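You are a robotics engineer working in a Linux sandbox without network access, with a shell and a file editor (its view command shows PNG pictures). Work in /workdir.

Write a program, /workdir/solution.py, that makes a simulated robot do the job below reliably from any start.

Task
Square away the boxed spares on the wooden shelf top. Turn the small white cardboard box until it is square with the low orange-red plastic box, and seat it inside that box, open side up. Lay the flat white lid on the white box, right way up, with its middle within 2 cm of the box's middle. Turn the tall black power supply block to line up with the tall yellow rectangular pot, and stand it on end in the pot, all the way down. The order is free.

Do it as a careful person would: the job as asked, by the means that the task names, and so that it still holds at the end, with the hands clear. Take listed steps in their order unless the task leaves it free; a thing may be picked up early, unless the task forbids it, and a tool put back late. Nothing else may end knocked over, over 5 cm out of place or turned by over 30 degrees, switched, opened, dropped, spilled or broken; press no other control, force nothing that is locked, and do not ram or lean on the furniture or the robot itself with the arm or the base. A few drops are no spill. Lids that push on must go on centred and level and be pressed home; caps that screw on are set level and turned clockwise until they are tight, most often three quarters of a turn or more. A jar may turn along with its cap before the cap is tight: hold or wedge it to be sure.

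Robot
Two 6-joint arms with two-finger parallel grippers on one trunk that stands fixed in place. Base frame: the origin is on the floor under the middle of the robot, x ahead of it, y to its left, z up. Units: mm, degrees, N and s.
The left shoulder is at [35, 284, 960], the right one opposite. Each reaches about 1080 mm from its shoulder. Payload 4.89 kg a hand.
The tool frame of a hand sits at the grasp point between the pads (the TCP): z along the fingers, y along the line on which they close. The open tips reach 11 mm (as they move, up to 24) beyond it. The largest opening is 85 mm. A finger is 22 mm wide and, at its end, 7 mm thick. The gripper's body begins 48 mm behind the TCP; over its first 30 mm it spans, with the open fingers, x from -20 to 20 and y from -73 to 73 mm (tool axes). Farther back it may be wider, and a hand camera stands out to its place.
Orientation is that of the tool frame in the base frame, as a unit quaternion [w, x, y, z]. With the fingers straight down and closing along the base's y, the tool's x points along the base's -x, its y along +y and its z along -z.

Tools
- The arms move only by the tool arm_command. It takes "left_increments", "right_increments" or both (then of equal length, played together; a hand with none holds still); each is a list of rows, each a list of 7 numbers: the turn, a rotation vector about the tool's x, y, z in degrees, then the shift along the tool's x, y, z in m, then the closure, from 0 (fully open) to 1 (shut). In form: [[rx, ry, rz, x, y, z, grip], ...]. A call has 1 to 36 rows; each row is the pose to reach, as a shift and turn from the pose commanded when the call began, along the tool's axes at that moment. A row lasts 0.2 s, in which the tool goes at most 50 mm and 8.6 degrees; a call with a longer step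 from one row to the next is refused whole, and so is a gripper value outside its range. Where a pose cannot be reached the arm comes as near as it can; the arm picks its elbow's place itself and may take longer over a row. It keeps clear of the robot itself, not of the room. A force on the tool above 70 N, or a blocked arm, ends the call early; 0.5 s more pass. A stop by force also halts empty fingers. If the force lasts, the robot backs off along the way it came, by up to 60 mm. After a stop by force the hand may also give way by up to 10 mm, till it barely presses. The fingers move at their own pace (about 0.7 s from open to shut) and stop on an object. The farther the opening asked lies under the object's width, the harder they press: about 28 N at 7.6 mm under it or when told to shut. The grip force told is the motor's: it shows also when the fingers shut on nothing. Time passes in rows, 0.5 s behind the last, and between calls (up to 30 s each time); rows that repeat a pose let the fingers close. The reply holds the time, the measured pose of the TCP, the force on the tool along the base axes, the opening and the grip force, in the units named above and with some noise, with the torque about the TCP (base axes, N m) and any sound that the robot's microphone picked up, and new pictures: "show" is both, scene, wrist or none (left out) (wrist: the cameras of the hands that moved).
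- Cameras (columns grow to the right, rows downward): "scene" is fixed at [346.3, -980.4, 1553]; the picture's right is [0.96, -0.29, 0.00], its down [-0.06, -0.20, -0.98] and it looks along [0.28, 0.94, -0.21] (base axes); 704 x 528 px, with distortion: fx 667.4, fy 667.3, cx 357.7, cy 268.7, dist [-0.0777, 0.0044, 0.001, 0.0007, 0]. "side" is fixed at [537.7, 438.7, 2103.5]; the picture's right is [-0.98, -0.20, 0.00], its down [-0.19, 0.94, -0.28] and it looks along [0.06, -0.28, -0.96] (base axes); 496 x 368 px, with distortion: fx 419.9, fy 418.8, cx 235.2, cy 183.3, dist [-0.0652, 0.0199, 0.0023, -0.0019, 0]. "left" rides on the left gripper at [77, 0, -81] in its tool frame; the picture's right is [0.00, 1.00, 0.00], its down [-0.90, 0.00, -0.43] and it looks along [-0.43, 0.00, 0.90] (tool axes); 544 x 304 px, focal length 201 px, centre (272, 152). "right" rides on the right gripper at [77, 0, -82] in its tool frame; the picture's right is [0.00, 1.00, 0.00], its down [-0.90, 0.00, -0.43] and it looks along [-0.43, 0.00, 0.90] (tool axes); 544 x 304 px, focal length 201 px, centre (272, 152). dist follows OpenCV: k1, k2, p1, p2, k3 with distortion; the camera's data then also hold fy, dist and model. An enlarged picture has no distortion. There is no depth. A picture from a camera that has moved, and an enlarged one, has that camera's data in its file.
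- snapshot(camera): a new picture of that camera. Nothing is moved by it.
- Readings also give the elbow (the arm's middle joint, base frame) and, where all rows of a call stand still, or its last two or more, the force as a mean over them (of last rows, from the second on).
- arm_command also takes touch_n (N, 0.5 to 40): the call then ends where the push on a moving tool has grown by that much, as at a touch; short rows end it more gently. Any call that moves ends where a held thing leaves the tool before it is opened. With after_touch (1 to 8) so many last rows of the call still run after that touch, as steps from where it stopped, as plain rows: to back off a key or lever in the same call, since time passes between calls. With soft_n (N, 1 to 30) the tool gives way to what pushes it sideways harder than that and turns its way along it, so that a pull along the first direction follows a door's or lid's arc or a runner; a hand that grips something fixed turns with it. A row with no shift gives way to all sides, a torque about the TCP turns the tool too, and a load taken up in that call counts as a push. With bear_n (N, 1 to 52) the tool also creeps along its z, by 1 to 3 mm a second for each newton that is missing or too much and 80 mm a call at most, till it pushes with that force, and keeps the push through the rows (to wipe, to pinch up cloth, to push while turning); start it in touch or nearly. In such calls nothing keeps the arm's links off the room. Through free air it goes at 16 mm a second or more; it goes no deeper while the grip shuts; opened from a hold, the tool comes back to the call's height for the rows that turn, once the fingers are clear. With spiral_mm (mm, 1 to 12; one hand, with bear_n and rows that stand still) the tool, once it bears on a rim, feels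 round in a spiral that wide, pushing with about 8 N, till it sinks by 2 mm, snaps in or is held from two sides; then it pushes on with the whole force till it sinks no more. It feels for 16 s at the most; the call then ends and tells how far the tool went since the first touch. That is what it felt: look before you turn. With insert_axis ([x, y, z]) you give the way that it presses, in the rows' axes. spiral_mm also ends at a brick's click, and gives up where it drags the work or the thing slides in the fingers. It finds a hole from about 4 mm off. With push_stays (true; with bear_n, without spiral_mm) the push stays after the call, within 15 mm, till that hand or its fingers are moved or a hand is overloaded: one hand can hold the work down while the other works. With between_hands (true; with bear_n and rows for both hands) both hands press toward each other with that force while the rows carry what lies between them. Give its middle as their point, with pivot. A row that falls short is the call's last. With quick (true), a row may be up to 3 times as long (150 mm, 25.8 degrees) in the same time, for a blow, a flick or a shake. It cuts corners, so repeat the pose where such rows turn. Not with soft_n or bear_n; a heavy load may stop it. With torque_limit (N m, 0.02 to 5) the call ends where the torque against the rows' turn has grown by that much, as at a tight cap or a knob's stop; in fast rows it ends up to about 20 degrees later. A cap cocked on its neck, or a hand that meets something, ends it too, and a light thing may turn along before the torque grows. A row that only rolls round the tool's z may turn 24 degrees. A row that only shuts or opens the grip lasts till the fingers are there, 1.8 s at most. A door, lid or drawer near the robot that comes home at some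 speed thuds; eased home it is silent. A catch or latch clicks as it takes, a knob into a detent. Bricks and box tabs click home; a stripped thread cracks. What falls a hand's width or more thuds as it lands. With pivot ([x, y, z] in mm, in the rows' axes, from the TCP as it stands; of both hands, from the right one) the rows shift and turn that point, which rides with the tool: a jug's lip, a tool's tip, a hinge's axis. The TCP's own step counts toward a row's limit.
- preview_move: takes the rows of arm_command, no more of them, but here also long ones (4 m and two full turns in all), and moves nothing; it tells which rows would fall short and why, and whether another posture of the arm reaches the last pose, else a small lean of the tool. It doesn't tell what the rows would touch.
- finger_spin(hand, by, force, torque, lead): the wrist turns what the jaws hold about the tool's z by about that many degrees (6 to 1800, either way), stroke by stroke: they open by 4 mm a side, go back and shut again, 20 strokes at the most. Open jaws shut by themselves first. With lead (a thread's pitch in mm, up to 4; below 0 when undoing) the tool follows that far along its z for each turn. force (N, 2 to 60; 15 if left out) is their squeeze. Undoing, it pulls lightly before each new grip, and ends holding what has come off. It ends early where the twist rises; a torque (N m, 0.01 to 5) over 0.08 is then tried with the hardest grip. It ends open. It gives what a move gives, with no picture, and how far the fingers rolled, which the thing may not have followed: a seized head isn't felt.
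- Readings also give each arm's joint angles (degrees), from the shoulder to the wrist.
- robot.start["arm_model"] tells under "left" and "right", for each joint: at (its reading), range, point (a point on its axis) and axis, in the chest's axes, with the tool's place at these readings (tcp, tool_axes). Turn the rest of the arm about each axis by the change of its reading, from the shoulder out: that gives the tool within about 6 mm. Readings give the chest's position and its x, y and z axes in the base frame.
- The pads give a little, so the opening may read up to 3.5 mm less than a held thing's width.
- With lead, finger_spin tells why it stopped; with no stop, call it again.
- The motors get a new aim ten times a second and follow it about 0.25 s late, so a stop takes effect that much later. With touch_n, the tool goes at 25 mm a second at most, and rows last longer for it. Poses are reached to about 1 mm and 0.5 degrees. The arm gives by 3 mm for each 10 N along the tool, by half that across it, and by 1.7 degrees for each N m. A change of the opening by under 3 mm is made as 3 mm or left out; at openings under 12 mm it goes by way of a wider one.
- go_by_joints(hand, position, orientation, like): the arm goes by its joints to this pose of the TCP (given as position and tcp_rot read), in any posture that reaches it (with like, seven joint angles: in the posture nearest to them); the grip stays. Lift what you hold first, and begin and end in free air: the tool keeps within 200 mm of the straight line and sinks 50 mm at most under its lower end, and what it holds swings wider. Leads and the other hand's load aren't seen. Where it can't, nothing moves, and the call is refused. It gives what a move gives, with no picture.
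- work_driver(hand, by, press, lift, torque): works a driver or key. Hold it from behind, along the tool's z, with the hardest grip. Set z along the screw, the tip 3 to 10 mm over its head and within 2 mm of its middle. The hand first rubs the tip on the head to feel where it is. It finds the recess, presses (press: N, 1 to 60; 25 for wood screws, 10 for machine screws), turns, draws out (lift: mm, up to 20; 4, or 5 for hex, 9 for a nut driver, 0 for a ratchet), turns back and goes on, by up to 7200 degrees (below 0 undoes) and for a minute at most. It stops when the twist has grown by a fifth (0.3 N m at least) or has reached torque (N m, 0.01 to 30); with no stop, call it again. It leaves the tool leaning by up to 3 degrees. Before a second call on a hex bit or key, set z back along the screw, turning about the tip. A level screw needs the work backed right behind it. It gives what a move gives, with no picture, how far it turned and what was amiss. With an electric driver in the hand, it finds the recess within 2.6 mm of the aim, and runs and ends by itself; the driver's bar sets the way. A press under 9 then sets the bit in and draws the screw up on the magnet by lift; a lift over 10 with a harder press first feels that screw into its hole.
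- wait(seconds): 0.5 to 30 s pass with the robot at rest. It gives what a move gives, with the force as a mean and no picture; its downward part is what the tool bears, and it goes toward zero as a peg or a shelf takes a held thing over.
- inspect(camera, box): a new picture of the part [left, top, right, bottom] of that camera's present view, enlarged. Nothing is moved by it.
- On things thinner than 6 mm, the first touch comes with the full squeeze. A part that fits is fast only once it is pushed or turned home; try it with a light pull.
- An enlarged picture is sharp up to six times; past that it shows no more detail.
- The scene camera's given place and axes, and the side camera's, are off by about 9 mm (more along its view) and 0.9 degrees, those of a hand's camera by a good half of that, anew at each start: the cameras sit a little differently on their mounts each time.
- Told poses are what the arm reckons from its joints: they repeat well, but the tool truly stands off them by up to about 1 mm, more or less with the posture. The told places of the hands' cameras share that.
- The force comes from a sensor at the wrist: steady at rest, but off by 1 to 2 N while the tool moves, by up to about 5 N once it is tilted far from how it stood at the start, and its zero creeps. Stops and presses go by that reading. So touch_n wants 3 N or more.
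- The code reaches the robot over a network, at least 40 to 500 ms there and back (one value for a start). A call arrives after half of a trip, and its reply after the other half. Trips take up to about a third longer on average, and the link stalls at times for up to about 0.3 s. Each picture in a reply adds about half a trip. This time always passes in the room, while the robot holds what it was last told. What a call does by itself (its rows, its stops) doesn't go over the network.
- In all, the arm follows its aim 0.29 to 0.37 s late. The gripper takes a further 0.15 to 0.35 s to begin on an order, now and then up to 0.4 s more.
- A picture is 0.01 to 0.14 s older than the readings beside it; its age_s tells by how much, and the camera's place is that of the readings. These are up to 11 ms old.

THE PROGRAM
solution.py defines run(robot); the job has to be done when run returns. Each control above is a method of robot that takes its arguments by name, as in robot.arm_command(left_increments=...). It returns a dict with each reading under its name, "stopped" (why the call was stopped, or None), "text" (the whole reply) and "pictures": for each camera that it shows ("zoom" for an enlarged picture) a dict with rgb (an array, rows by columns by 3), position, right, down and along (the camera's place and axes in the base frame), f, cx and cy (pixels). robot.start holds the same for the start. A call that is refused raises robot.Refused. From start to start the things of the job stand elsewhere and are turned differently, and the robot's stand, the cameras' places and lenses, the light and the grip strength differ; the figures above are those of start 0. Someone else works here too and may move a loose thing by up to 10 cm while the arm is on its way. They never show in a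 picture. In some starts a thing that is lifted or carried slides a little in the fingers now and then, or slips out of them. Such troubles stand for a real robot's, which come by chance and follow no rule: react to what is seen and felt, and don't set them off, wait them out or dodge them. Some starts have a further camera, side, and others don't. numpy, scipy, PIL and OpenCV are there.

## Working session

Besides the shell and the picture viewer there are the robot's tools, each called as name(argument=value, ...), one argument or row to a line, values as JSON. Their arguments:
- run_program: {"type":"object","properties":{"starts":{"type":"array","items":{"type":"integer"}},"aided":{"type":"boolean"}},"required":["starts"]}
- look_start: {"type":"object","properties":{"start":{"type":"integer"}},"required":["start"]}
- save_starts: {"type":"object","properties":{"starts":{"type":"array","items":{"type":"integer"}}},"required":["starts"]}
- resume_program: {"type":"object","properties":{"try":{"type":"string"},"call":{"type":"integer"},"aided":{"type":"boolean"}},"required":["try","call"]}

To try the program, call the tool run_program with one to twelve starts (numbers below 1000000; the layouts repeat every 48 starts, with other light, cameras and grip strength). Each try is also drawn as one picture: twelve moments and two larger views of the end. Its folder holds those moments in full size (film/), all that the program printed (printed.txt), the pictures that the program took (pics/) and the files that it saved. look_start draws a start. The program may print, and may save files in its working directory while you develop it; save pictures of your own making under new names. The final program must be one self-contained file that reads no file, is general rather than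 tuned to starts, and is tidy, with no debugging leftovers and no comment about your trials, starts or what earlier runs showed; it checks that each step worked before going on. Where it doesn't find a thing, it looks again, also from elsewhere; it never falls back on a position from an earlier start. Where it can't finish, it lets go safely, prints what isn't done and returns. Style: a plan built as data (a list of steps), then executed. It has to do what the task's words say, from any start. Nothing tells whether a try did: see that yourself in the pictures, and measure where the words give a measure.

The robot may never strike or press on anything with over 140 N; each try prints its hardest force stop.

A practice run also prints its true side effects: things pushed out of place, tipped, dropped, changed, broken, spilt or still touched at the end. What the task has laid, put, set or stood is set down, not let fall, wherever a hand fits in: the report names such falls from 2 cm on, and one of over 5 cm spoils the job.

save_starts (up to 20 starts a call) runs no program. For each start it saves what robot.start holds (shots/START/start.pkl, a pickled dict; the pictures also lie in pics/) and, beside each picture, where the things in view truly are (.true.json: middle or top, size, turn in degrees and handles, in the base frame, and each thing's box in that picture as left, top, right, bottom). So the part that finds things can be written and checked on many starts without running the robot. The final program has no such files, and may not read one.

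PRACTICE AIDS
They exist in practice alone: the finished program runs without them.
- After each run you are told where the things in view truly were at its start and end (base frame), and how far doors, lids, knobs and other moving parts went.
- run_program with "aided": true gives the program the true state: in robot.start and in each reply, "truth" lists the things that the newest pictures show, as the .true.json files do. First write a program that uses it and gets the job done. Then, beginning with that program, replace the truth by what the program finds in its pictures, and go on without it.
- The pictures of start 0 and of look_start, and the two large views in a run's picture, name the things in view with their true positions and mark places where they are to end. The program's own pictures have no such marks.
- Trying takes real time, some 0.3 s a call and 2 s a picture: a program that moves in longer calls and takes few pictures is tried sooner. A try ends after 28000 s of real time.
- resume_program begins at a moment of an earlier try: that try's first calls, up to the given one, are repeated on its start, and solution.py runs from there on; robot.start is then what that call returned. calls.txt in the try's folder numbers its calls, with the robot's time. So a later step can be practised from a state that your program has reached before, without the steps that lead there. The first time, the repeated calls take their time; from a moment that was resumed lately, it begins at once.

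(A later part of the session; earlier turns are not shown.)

View /workdir/runs/029_start72/film.png

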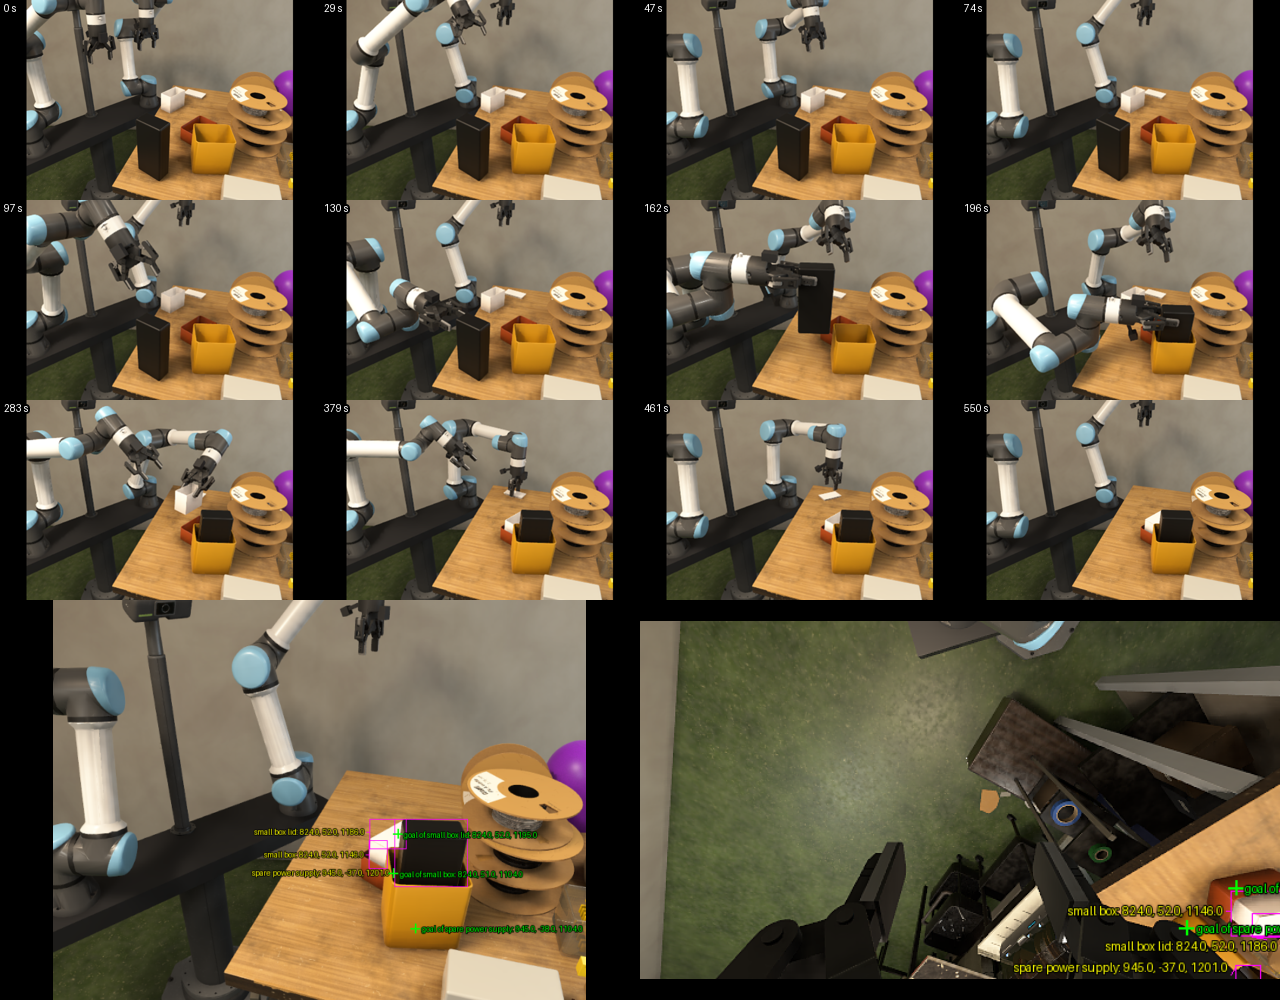

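```bash
cd /workdir; cat solution.py; ls dev dev/src; wc -l dev/lib.py; ls runs | tail -5; df -h . | tail -1
```

```text
import sys; sys.path.insert(0,'/workdir/dev')
import dbg
dbg.NO_SIDE=True
from dbg import run
dev:
__pycache__
brief.sh
build.sh
common.py
dbg.py
exp1.py
fallback1.py
lib.py
lint.py
m1.png
m2.png
mont.py
rec.py
replay.py
src
src_bak1
src_bak2
summ.py
surv.py
t.png
t.py
t2.png
t_acc.py
t_b79.py
t_cl.py
t_cl2.py
t_cl3.py
t_col.py
t_col2.py
t_det.py
t_ev.py
t_face.py
t_face2.py
t_flip.py
t_gap.py
t_ik.py
t_ik2.py
t_ov.py
t_plan.py
t_plan2.py
t_shape.py
t_slip.py
t_sp0.py
t_sp1.py
t_sp2.py
t_sp3.py
t_turn.py
t_view.py
tile.py
wrap.py

dev/src:
00_head.py
05_things.py
10_geom.py
20_arm.py
30_room.py
40_motion.py
45_views.py
50_view.py
55_fit.py
57_clutter.py
60_plan.py
70_eyes.py
80_job.py
2088 dev/lib.py
035_start81
035_start82
035_start83
035_start96
035_start97
/dev/vda        252G   16G   66G  20% /
```

```bash
cd /workdir; sed -n 1,520p dev/lib.py
```

```text
"""Square away the boxed spares: block into the pot, white box into the red box, lid on top.

Lengths are in mm and angles in degrees. A pose is a 4x4 matrix in the base frame. A thing's frame
lies in the middle of its underside, with x along its longer level side and z up.
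"""
import copy
import functools
import itertools
from dataclasses import dataclass, field, replace

import cv2
import numpy as np
from scipy import ndimage
from scipy.linalg import block_diag
from scipy.spatial import ConvexHull
from scipy.spatial.distance import cdist
from scipy.spatial.transform import Rotation, Slerp

HANDS = ("left", "right")
UP = np.array([0.0, 0.0, 1.0])


@dataclass(frozen=True)
class Kind:
    """What a thing looks like. levels gives its outline as (height, inset) pairs, corner its upright edges' radius."""
    name: str
    size: tuple
    colour: str
    levels: tuple
    corner: float = 0.0
    floor: float = 0.0


KINDS = {
    "tray": Kind("orange-red box", (130, 90, 55), "red",
                 ((0, 3), (3.5, 0), (54.5, 0), (55, 0.5)), corner=10, floor=4),
    "pot": Kind("yellow pot", (120, 100, 130), "yellow",
                ((0, 4), (4.5, 0), (129.5, 0), (130, 0.5)), corner=10, floor=4),
    "block": Kind("power supply", (90, 50, 195), "black",
                  ((0, 4), (1.2, 1.2), (4, 0), (191, 0), (193.8, 1.2), (195, 4)), corner=4),
    "box": Kind("white box", (108, 60, 85), "white", ((0, 0), (85, 0))),
    "lid": Kind("white lid", (108, 60, 11), "white", ((9, 0), (11, 0))),
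}
FLANGE = 2.5
PLUG_INSET = 3.7
UPTURNED_LID = replace(KINDS["lid"], levels=((0, 0), (FLANGE, 0), (11, PLUG_INSET)))
SHELF_HEIGHT = 1100.0
FULL_OPENING = 85.0


# ---------------------------------------------------------------- geometry

def pose(position=(0, 0, 0), rotation=None):
    matrix = np.eye(4)
    matrix[:3, 3] = position
    if rotation is not None:
        matrix[:3, :3] = rotation
    return matrix


def turn(vector):
    """The rotation matrix of a rotation vector in degrees."""
    return Rotation.from_rotvec(np.asarray(vector, float), degrees=True).as_matrix()


def turn_vector(rotation):
    return Rotation.from_matrix(rotation).as_rotvec(degrees=True)


def upright(x, y, z, yaw):
    return pose((x, y, z), turn(UP * yaw))


def shifted(frame, shift):
    return pose(shift) @ frame


def inverse(frame):
    return pose(-frame[:3, :3].T @ frame[:3, 3], frame[:3, :3].T)


def place(frame, points):
    return np.asarray(points, float) @ frame[:3, :3].T + frame[:3, 3]


def yaw_of(frame):
    return np.degrees(np.arctan2(frame[1, 0], frame[0, 0]))


def tilt_of(frame):
    return np.degrees(np.arccos(np.clip(frame[2, 2], -1, 1)))


def wrap(angle, period=360):
    return (angle + period / 2) % period - period / 2


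def apart(a, b):
    """The distance and the angle between two poses."""
    return np.linalg.norm(a[:3, 3] - b[:3, 3]), np.linalg.norm(turn_vector(a[:3, :3].T @ b[:3, :3]))


def line(a, b, step=20.0, step_turn=5.0):
    """Poses along the straight way from a to b, both included."""
    distance, angle = apart(a, b)
    share = np.linspace(0, 1, 1 + max(1, int(np.ceil(max(distance / step, angle / step_turn)))))[:, None]
    poses = np.tile(np.eye(4), (len(share), 1, 1))
    poses[:, :3, :3] = a[:3, :3] @ turn(share * turn_vector(a[:3, :3].T @ b[:3, :3]))
    poses[:, :3, 3] = a[:3, 3] + share * (b[:3, 3] - a[:3, 3])
    return poses


def tool_pose(position, heading, tilt):
    """A tool with level jaws whose fingers lean by tilt from straight down toward heading."""
    return pose(position, turn(UP * heading) @ turn((0, 180 - tilt, 0)))


def box_distance(points, frame, size):
    """The distance of points from a box that stands on frame; below 0 inside it."""
    half = np.asarray(size) / 2
    return signed_length(np.abs((points - frame[:3, 3]) @ frame[:3, :3] - UP * half) - half)


def signed_length(excess):
    """The distance from a solid, from how far a point lies beyond it in each direction."""
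    return np.linalg.norm(np.maximum(excess, 0), axis=-1) + np.minimum(excess.max(axis=-1), 0)


def dot(a, b):
    return (a * b).sum(axis=-1)


def soft(value, low, high):
    """0 at low, 1 at high and in proportion between them."""
    return np.clip((value - low) / (high - low), 0, 1)


# ---------------------------------------------------------------- the arms

MOVING_JOINTS = [0, 1, 3, 4, 5, 6]
JOINT_MARGINS = np.array([5, 5, 14, 5, 5, 6])
WRIST_BEND_LIMIT = 72


def tip_reach(opening):
    """How far the finger tips reach beyond the TCP at this opening."""
    return np.sqrt(57.2 ** 2 - (opening / 2 - 5.1) ** 2) - 32.3


def hand_spheres(opening):
    """Spheres (x, y, z, radius) round the fingers and round the rest of the hand, in the tool frame."""
    tip, half = tip_reach(opening), opening / 2
    fingers = [(x, side * (half + out), tip - back, radius)
               for side in (-1, 1) for x in (-6, 6)
               for out, back, radius in ((4, 5, 5), (6, 16, 7), (7, 29, 8))]
    knuckles = [(x, side * y, z, 12) for side in (-1, 1) for x in (-8, 8)
                for y, z in ((half + 17, tip - 49), (half / 2 + 39, -60), (half / 2 + 33, -75), (35, -82),
                             (28, -62))]
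    body = [(-8, 0, -61, 13), (8, 0, -61, 13), (0, 0, -105, 42), (0, 0, -135, 42), (0, 0, -170, 42),
            (-42, 0, -87, 19), (83, 0, -93, 20), (55, 0, -106, 12)]
    return np.array(fingers, float), np.array(knuckles + body, float)


class Arm:
    """Kinematics of one arm, elbow up, from the model that the robot gives."""

    def __init__(self, start, hand):
        model = start["arm_model"][hand]
        chest = pose(start["chest position"], np.array(start["chest axes"]).T)
        self.at = np.array(model["at"])[MOVING_JOINTS]
        limits = np.array(model["range"])[MOVING_JOINTS]
        self.low, self.high = limits[:, 0] + JOINT_MARGINS, limits[:, 1] - JOINT_MARGINS
        self.points = place(chest, model["point"])[MOVING_JOINTS]
        axes = np.array(model["axis"])[MOVING_JOINTS] @ chest[:3, :3].T
        self.axes = axes / np.linalg.norm(axes, axis=1, keepdims=True)
        tool_axes = Rotation.from_matrix(np.array(model["tool_axes"]).T).as_matrix()
        self.tool = chest @ pose(model["tcp"], tool_axes)

        self.base, shoulder, elbow, wrist, bend = self.points[:5]
        normal, tool_z = self.axes[1], self.tool[:3, 2]
        self.hand_length = (self.tool[:3, 3] - bend) @ tool_z
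        centre = self.tool[:3, 3] - self.hand_length * tool_z
        self.offset = (centre - self.base) @ normal
        self.wrist_length = np.linalg.norm(centre - bend)
        self.upper = np.linalg.norm(np.cross(elbow - shoulder, normal))
        self.fore = np.linalg.norm(np.cross(wrist - elbow, normal))
        senses = [UP, normal, normal, normal, centre - bend, tool_z]
        self.signs = np.sign(dot(self.axes, np.array(senses)))
        self.zero = self._angles(self.tool[None])[0]

        inboard = (wrist - elbow) @ normal * normal
        self.links = [(1, shoulder, elbow - (elbow - shoulder) @ normal * normal, 60, 3),
                      (1, shoulder + (elbow - shoulder) @ normal * normal, elbow, 62, 7),
                      (2, elbow + inboard, wrist, 50, 9), (3, wrist, bend, 48, 3),
                      (4, bend, centre, 48, 3), (4, centre - 15 * tool_z, centre + 45 * tool_z, 46, 2)]

    def _angles(self, tools):
        """The turn of each joint, about its geometric sense, for tool poses; NaN where out of reach."""
        tool_x, tool_z = tools[:, :3, 0], tools[:, :3, 2]
        centre = tools[:, :3, 3] - self.hand_length * tool_z - self.base
        with np.errstate(invalid="ignore", divide="ignore"):
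            swing = np.arctan2(centre[:, 1], centre[:, 0]) - np.arcsin(self.offset / np.hypot(*centre.T[:2]))
            outward = np.stack([np.cos(swing), np.sin(swing), 0 * swing], axis=1)
            normal = np.cross(UP, outward)
            link = np.cross(tool_z, normal)
            link /= np.linalg.norm(link, axis=1, keepdims=True)
            wrist = centre - self.wrist_length * link
            out, up = dot(wrist, outward), wrist[:, 2]
            elbow = np.arccos((out ** 2 + up ** 2 - self.upper ** 2 - self.fore ** 2) / (2 * self.upper * self.fore))
            shoulder = np.arctan2(out, up) - np.arctan2(self.fore * np.sin(elbow),
                                                        self.upper + self.fore * np.cos(elbow))
            pitch = np.arctan2(dot(link, outward), link[:, 2]) - shoulder - elbow
            bend = np.arcsin(dot(tool_z, normal))
            roll = np.arctan2(dot(np.cross(tool_x, link), tool_z), -dot(tool_x, link))
        return np.degrees(np.stack([swing, shoulder, elbow, pitch, bend, roll], axis=1))

    def joints(self, tools):
        """Joint angles for tool poses; NaN in the rows that the arm cannot take."""
        angles = self._angles(np.reshape(tools, (-1, 4, 4)))
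        middle = (self.low + self.high) / 2
        joints = middle + wrap(self.at + self.signs * (angles - self.zero) - middle)
        joints[~(self.play(joints) > 0).all(axis=1)] = np.nan
        return joints

    def play(self, joints):
        """How far each joint is from its limit. Bent to one side, the wrist brings the open fingers to the forearm."""
        play = np.minimum(joints - self.low, self.high - joints)
        pitch, bend, roll = joints[:, 3], joints[:, 4] - 90, joints[:, 5]
        fingers_clear = 50 + 0.47 * np.maximum(0, abs(wrap(roll - 60, 180)) - 18) - 0.18 * np.maximum(0, 60 - pitch)
        play[:, 4] = np.minimum(WRIST_BEND_LIMIT - abs(bend), fingers_clear - bend)
        return play

    def frames(self, joints):
        """How each link is displaced from the model's posture, for rows of joint angles."""
        joints = np.atleast_2d(joints)
        total, frames = np.eye(4), []
        for point, axis, change in zip(self.points, self.axes, (joints - self.at).T):
            step = np.tile(np.eye(4), (len(joints), 1, 1))
            step[:, :3, :3] = turn(change[:, None] * axis)
            step[:, :3, 3] = point - step[:, :3, :3] @ point
            total = total @ step
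            frames.append(total)
        return frames

    def tools(self, joints):
        return self.frames(joints)[-1] @ self.tool

    def link_spheres(self, joints):
        """Spheres (posture, sphere, xyzr) round the arm's links."""
        frames = self.frames(joints)
        return np.concatenate([carried(frames[link], np.c_[np.linspace(a, b, count), np.full(count, radius)])
                               for link, a, b, radius, count in self.links], axis=1)


def carried(frames, spheres):
    """Spheres given in a frame's own axes, at each of the frames."""
    centres = spheres[:, :3] @ frames[:, :3, :3].transpose(0, 2, 1) + frames[:, None, :3, 3]
    return np.concatenate([centres, np.broadcast_to(spheres[:, 3:], centres.shape[:2] + (1,))], axis=2)


# ---------------------------------------------------------------- what is in the way

CLUTTER_HEIGHT = 205
LOST_MARGINS = (200, 200, 10)
CELL = 10.0
GRID_ORIGIN = np.array([100.0, -1200.0])
GRID_SHAPE = (130, 240)
GRID_LEVELS = 45
MAST = np.array([(-20, 0, z, 50) for z in range(900, 1750, 70)], float)


@functools.cache
def skin(name):
    """Points (as spheres of no size) all over a thing's box."""
    length, width, height = KINDS[name].size
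    grid = itertools.product(np.linspace(-length / 2, length / 2, 5), np.linspace(-width / 2, width / 2, 3),
                             np.linspace(0, height, 2 + height // 45))
    return np.array([(*point, 0) for point in grid])


class Room:
    """The shelf top, the things of the job and the clutter, as the robot believes them to be."""

    def __init__(self):
        self.top = SHELF_HEIGHT
        self.things = {}
        self.shelf = None
        self.lost = set()
        self.lid_upturned = False
        self.clutter = None
        self.clutter_allowance = 0
        self.shunned = []

    def with_thing(self, name, frame):
        """The room as it would be with that thing at frame."""
        room = copy.copy(self)
        room.things = {**self.things, name: frame}
        return room

    def upturned(self, name):
        return name == "lid" and self.lid_upturned

    def known(self, *but):
        """The poses of the things that are not lost."""
        return {name: frame for name, frame in self.things.items() if name not in (*self.lost, *but)}

    def note_footprints(self):
        """Count the ground under the things that stand on the shelf as part of it."""
        corners = [place(frame, skin(name)[:, :3])[:, :2] for name, frame in self.known().items()
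                   if frame[2, 3] < self.top + 3]
        self.shelf = ConvexHull(np.vstack(corners + ([self.shelf.points[self.shelf.vertices]] if self.shelf else [])))

    def shelf_margins(self, points):
        """How far points lie within the part of the shelf on which things have stood."""
        return -(points[..., :2] @ self.shelf.equations[:, :2].T + self.shelf.equations[:, 2]).max(axis=-1)

    def clutter_gaps(self, spheres):
        if self.clutter is None:
            return spheres[..., 2] - self.top - CLUTTER_HEIGHT - spheres[..., 3]
        index = (spheres[..., :3] - [*GRID_ORIGIN, self.top + CELL / 2]) / CELL
        distance = ndimage.map_coordinates(self.clutter, np.moveaxis(index, -1, 0), order=1, mode="nearest")
        return distance + self.clutter_allowance - spheres[..., 3]

    def thing_gaps(self, spheres, skip=()):
        gaps = np.full(spheres.shape[:-1], np.inf)
        for name, frame in self.things.items():
            if name not in skip:
                size = np.add(KINDS[name].size, LOST_MARGINS if name in self.lost else 0)
                gaps = np.minimum(gaps, box_distance(spheres[..., :3], frame, size) - spheres[..., 3])
        return gaps

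    def top_gaps(self, spheres):
        return spheres[..., 2] - self.top - spheres[..., 3]

    def gaps(self, spheres, skip=()):
        return np.minimum.reduce([self.thing_gaps(spheres, skip), self.top_gaps(spheres), self.clutter_gaps(spheres)])

    def standing_room(self, name, frames):
        """For each of a thing's poses, its gap to the other things and the clutter."""
        load = carried(np.asarray(frames), skin(name))
        return np.minimum(self.thing_gaps(load, [name]), self.clutter_gaps(load)).min(axis=1)

    def arm_gaps(self, arm, joints, skip=()):
        """For each posture, the gap between the room and those links that reach out over the shelf."""
        links = arm.link_spheres(joints)
        reaching = np.linalg.norm(links[..., :2] - arm.base[:2], axis=-1) > 300
        return np.where(reaching, self.gaps(links, skip), np.inf).min(axis=1)


def whole_arm(arm, joints, opening=FULL_OPENING):
    """Spheres (posture, sphere, xyzr) round the links, the hand and the fingers."""
    hand = carried(arm.tools(joints), np.vstack(hand_spheres(opening)))
    return np.concatenate([arm.link_spheres(joints), hand], axis=1)


def sphere_gaps(spheres, others):
    """For each posture, the least gap between its spheres and a fixed set of others."""
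    flat = spheres.reshape(-1, 4)
    gaps = cdist(flat[:, :3], others[:, :3]) - flat[:, 3:] - others[:, 3]
    return gaps.reshape(len(spheres), -1).min(axis=1)


def free_gaps(room, arm, joints, others):
    """For each posture of an arm with an empty hand, its gap to the room and to the rest of the robot."""
    links = arm.link_spheres(joints)
    hand = carried(arm.tools(joints), np.vstack(hand_spheres(FULL_OPENING)))
    own = np.linalg.norm(hand[:, :, None, :3] - links[:, None, :15, :3], axis=-1) \
        - hand[:, :, None, 3] - links[:, None, :15, 3]
    return np.minimum.reduce([room.arm_gaps(arm, joints), room.gaps(hand).min(axis=1), own.min(axis=(1, 2)),
                              sphere_gaps(np.concatenate([links, hand], axis=1), others) - 10])


def joint_line(a, b, step=3.0):
    return np.linspace(a, b, 2 + int(np.abs(b - a).max() / step))


def free_path(room, arm, start, goal, others, margin=30):
    """Postures that take an empty hand from start to goal clear of everything, or None."""
    ends = free_gaps(room, arm, np.array([start, goal]), others)

    def clear(path):
        travelled = np.r_[0, np.cumsum(np.linalg.norm(np.diff(arm.tools(path)[:, :3, 3], axis=0), axis=1))]
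        needed = np.minimum.reduce([ends[0] - 2 + 0.15 * travelled, ends[1] - 2 + 0.15 * (travelled[-1] - travelled),
                                    np.full(len(path), margin)])
        return (free_gaps(room, arm, path, others) >= needed).all()

    def length(stops):
        return np.abs(np.diff(stops, axis=0)).max(axis=1).sum()

    if clear(joint_line(start, goal)):
        return joint_line(start, goal)
    random = np.random.default_rng(0)
    routes = []
    for _ in range(250):
        fold = np.array([random.normal(0, 12), -random.uniform(0, 45), random.normal(5, 20), random.normal(0, 20),
                         0, 0])
        shares = [(random.uniform(0, 1),), (0, 1), (0, random.uniform(0.5, 1))][random.integers(3)]
        vias = [np.clip(start + share * (goal - start) + fold, arm.low, arm.high) for share in shares]
        routes.append([start, *vias, goal])
    for stops in sorted(routes, key=length):
        path = np.vstack([joint_line(a, b) for a, b in zip(stops, stops[1:])])
        if clear(path):
            return path
    return None


# ---------------------------------------------------------------- moving

class Trouble(Exception):
    """A step did not go as planned; the state has to be looked at anew."""


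class Body:
    """The robot's controls, in terms of poses in the base frame."""

    def __init__(self, robot, room):
        self.robot, self.room = robot, room
        self.arms = {hand: Arm(robot.start, hand) for hand in HANDS}
        self.readings = dict(robot.start)
        self.asked_opening = dict.fromkeys(HANDS, FULL_OPENING)

    def tool(self, hand):
        rotation = Rotation.from_quat(self.readings[f"{hand}_tcp_rot"], scalar_first=True)
        return pose(self.readings[f"{hand}_position"], rotation.as_matrix())

    def joints(self, hand):
        return np.array(self.readings[f"{hand}_joint angles"])[MOVING_JOINTS]

    def opening(self, hand):
        return self.readings[f"{hand}_gripper_width"]

    def spheres(self, hand):
        return whole_arm(self.arms[hand], self.joints(hand), self.opening(hand))[0]

    def rest_of_robot(self, hand):
        return np.vstack([self.spheres(other_hand(hand)), MAST])

    def command(self, hand, poses, **options):
        """Play one call's rows; returns why it was stopped, or None."""
        back = inverse(self.tool(hand))
        grip = float(np.clip(1 - self.asked_opening[hand] / FULL_OPENING, 0, 1))
        rows = [[*turn_vector(step[:3, :3]).tolist(), *(step[:3, 3] / 1000).tolist(), grip] for step in back @ poses]
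        try:
            reply = self.robot.arm_command(**{f"{hand}_increments": rows}, **options)
        except self.robot.Refused as refusal:
            raise Trouble(f"a move of the {hand} hand was refused: {refusal}") from refusal
        self.readings.update(reply)
        return reply["stopped"]

    def follow(self, hand, poses, pace=40.0, **options):
        """Go through poses at up to pace mm a row, easing in and out; returns why it was stopped, or None."""
        rows = paced([self.tool(hand), *poses], pace)
        for first in range(0, len(rows), 36):
            stopped = self.command(hand, rows[first:first + 36], **options)
            if stopped:
                return stopped
        return None

    def go(self, hand, poses, pace=40.0, **options):
        """Follow poses through free air to their end, or raise Trouble."""
        stopped = self.follow(hand, poses, pace, **options)
        distance, angle = apart(self.tool(hand), poses[-1])
        if stopped or distance > 8 or angle > 3:
            raise Trouble(f"the {hand} hand did not get there: {stopped or 'it fell short'}")

    def travel(self, hand, goal):
        """Take an empty hand to the posture goal."""
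        arm, start = self.arms[hand], self.joints(hand)
        if np.abs(goal - start).max() < 0.3:
            return
        path = free_path(self.room, arm, start, goal, self.rest_of_robot(hand))
        if path is None:
            raise Trouble(f"no free way for the {hand} hand")
        self.go(hand, arm.tools(path[1:]))

    def set_jaws(self, hand, opening):
        self.asked_opening[hand] = opening
        self.command(hand, self.tool(hand)[None])

    def park(self, hand):
        self.travel(hand, parking(self.arms[hand]))

    def wait(self, seconds=0.5):
        self.readings.update(self.robot.wait(seconds=seconds))


def other_hand(hand):
    return HANDS[1 - HANDS.index(hand)]


def paced(poses, pace):
    """Resample a path into rows that speed up to pace mm (or a sixth as many degrees) and slow down again."""
    poses = np.array(poses)
    spans = [max(distance, 6 * angle, 1e-6) for distance, angle in map(apart, poses, poses[1:])]
    marks = np.r_[0, np.cumsum(spans)]
    for count in itertools.count(1):
        steps = np.minimum(1, np.minimum(np.arange(1, count + 1), np.arange(count, 0, -1)) / 3) * pace
        if steps.sum() >= marks[-1]:
            break
    at = np.minimum(np.cumsum(steps) * marks[-1] / steps.sum(), marks[-1])
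    rows = np.tile(np.eye(4), (count, 1, 1))
    rows[:, :3, :3] = Slerp(marks, Rotation.from_matrix(poses[:, :3, :3]))(at).as_matrix()
    rows[:, :3, 3] = np.stack([np.interp(at, marks, poses[:, axis, 3]) for axis in range(3)], axis=1)
    return rows


# ---------------------------------------------------------------- where to look from

AIM_ABOVE_AXIS = 9
HAND_CAMERA = pose((77, 0, -81), turn((0, -25.5, 0)) @ turn(UP * 90))


def parking(arm):
    """A posture with the hand drawn in, out of the other arm's way."""
    side = np.sign(arm.base[1])
    return arm.joints(tool_pose(arm.base + (270, side * 60, 470), side * 15, 0))[0]


def viewpoint(room, arm, target, others, wish, present, screens=MAST):
    """The free posture whose camera looks at target most nearly as wished, or None.
```

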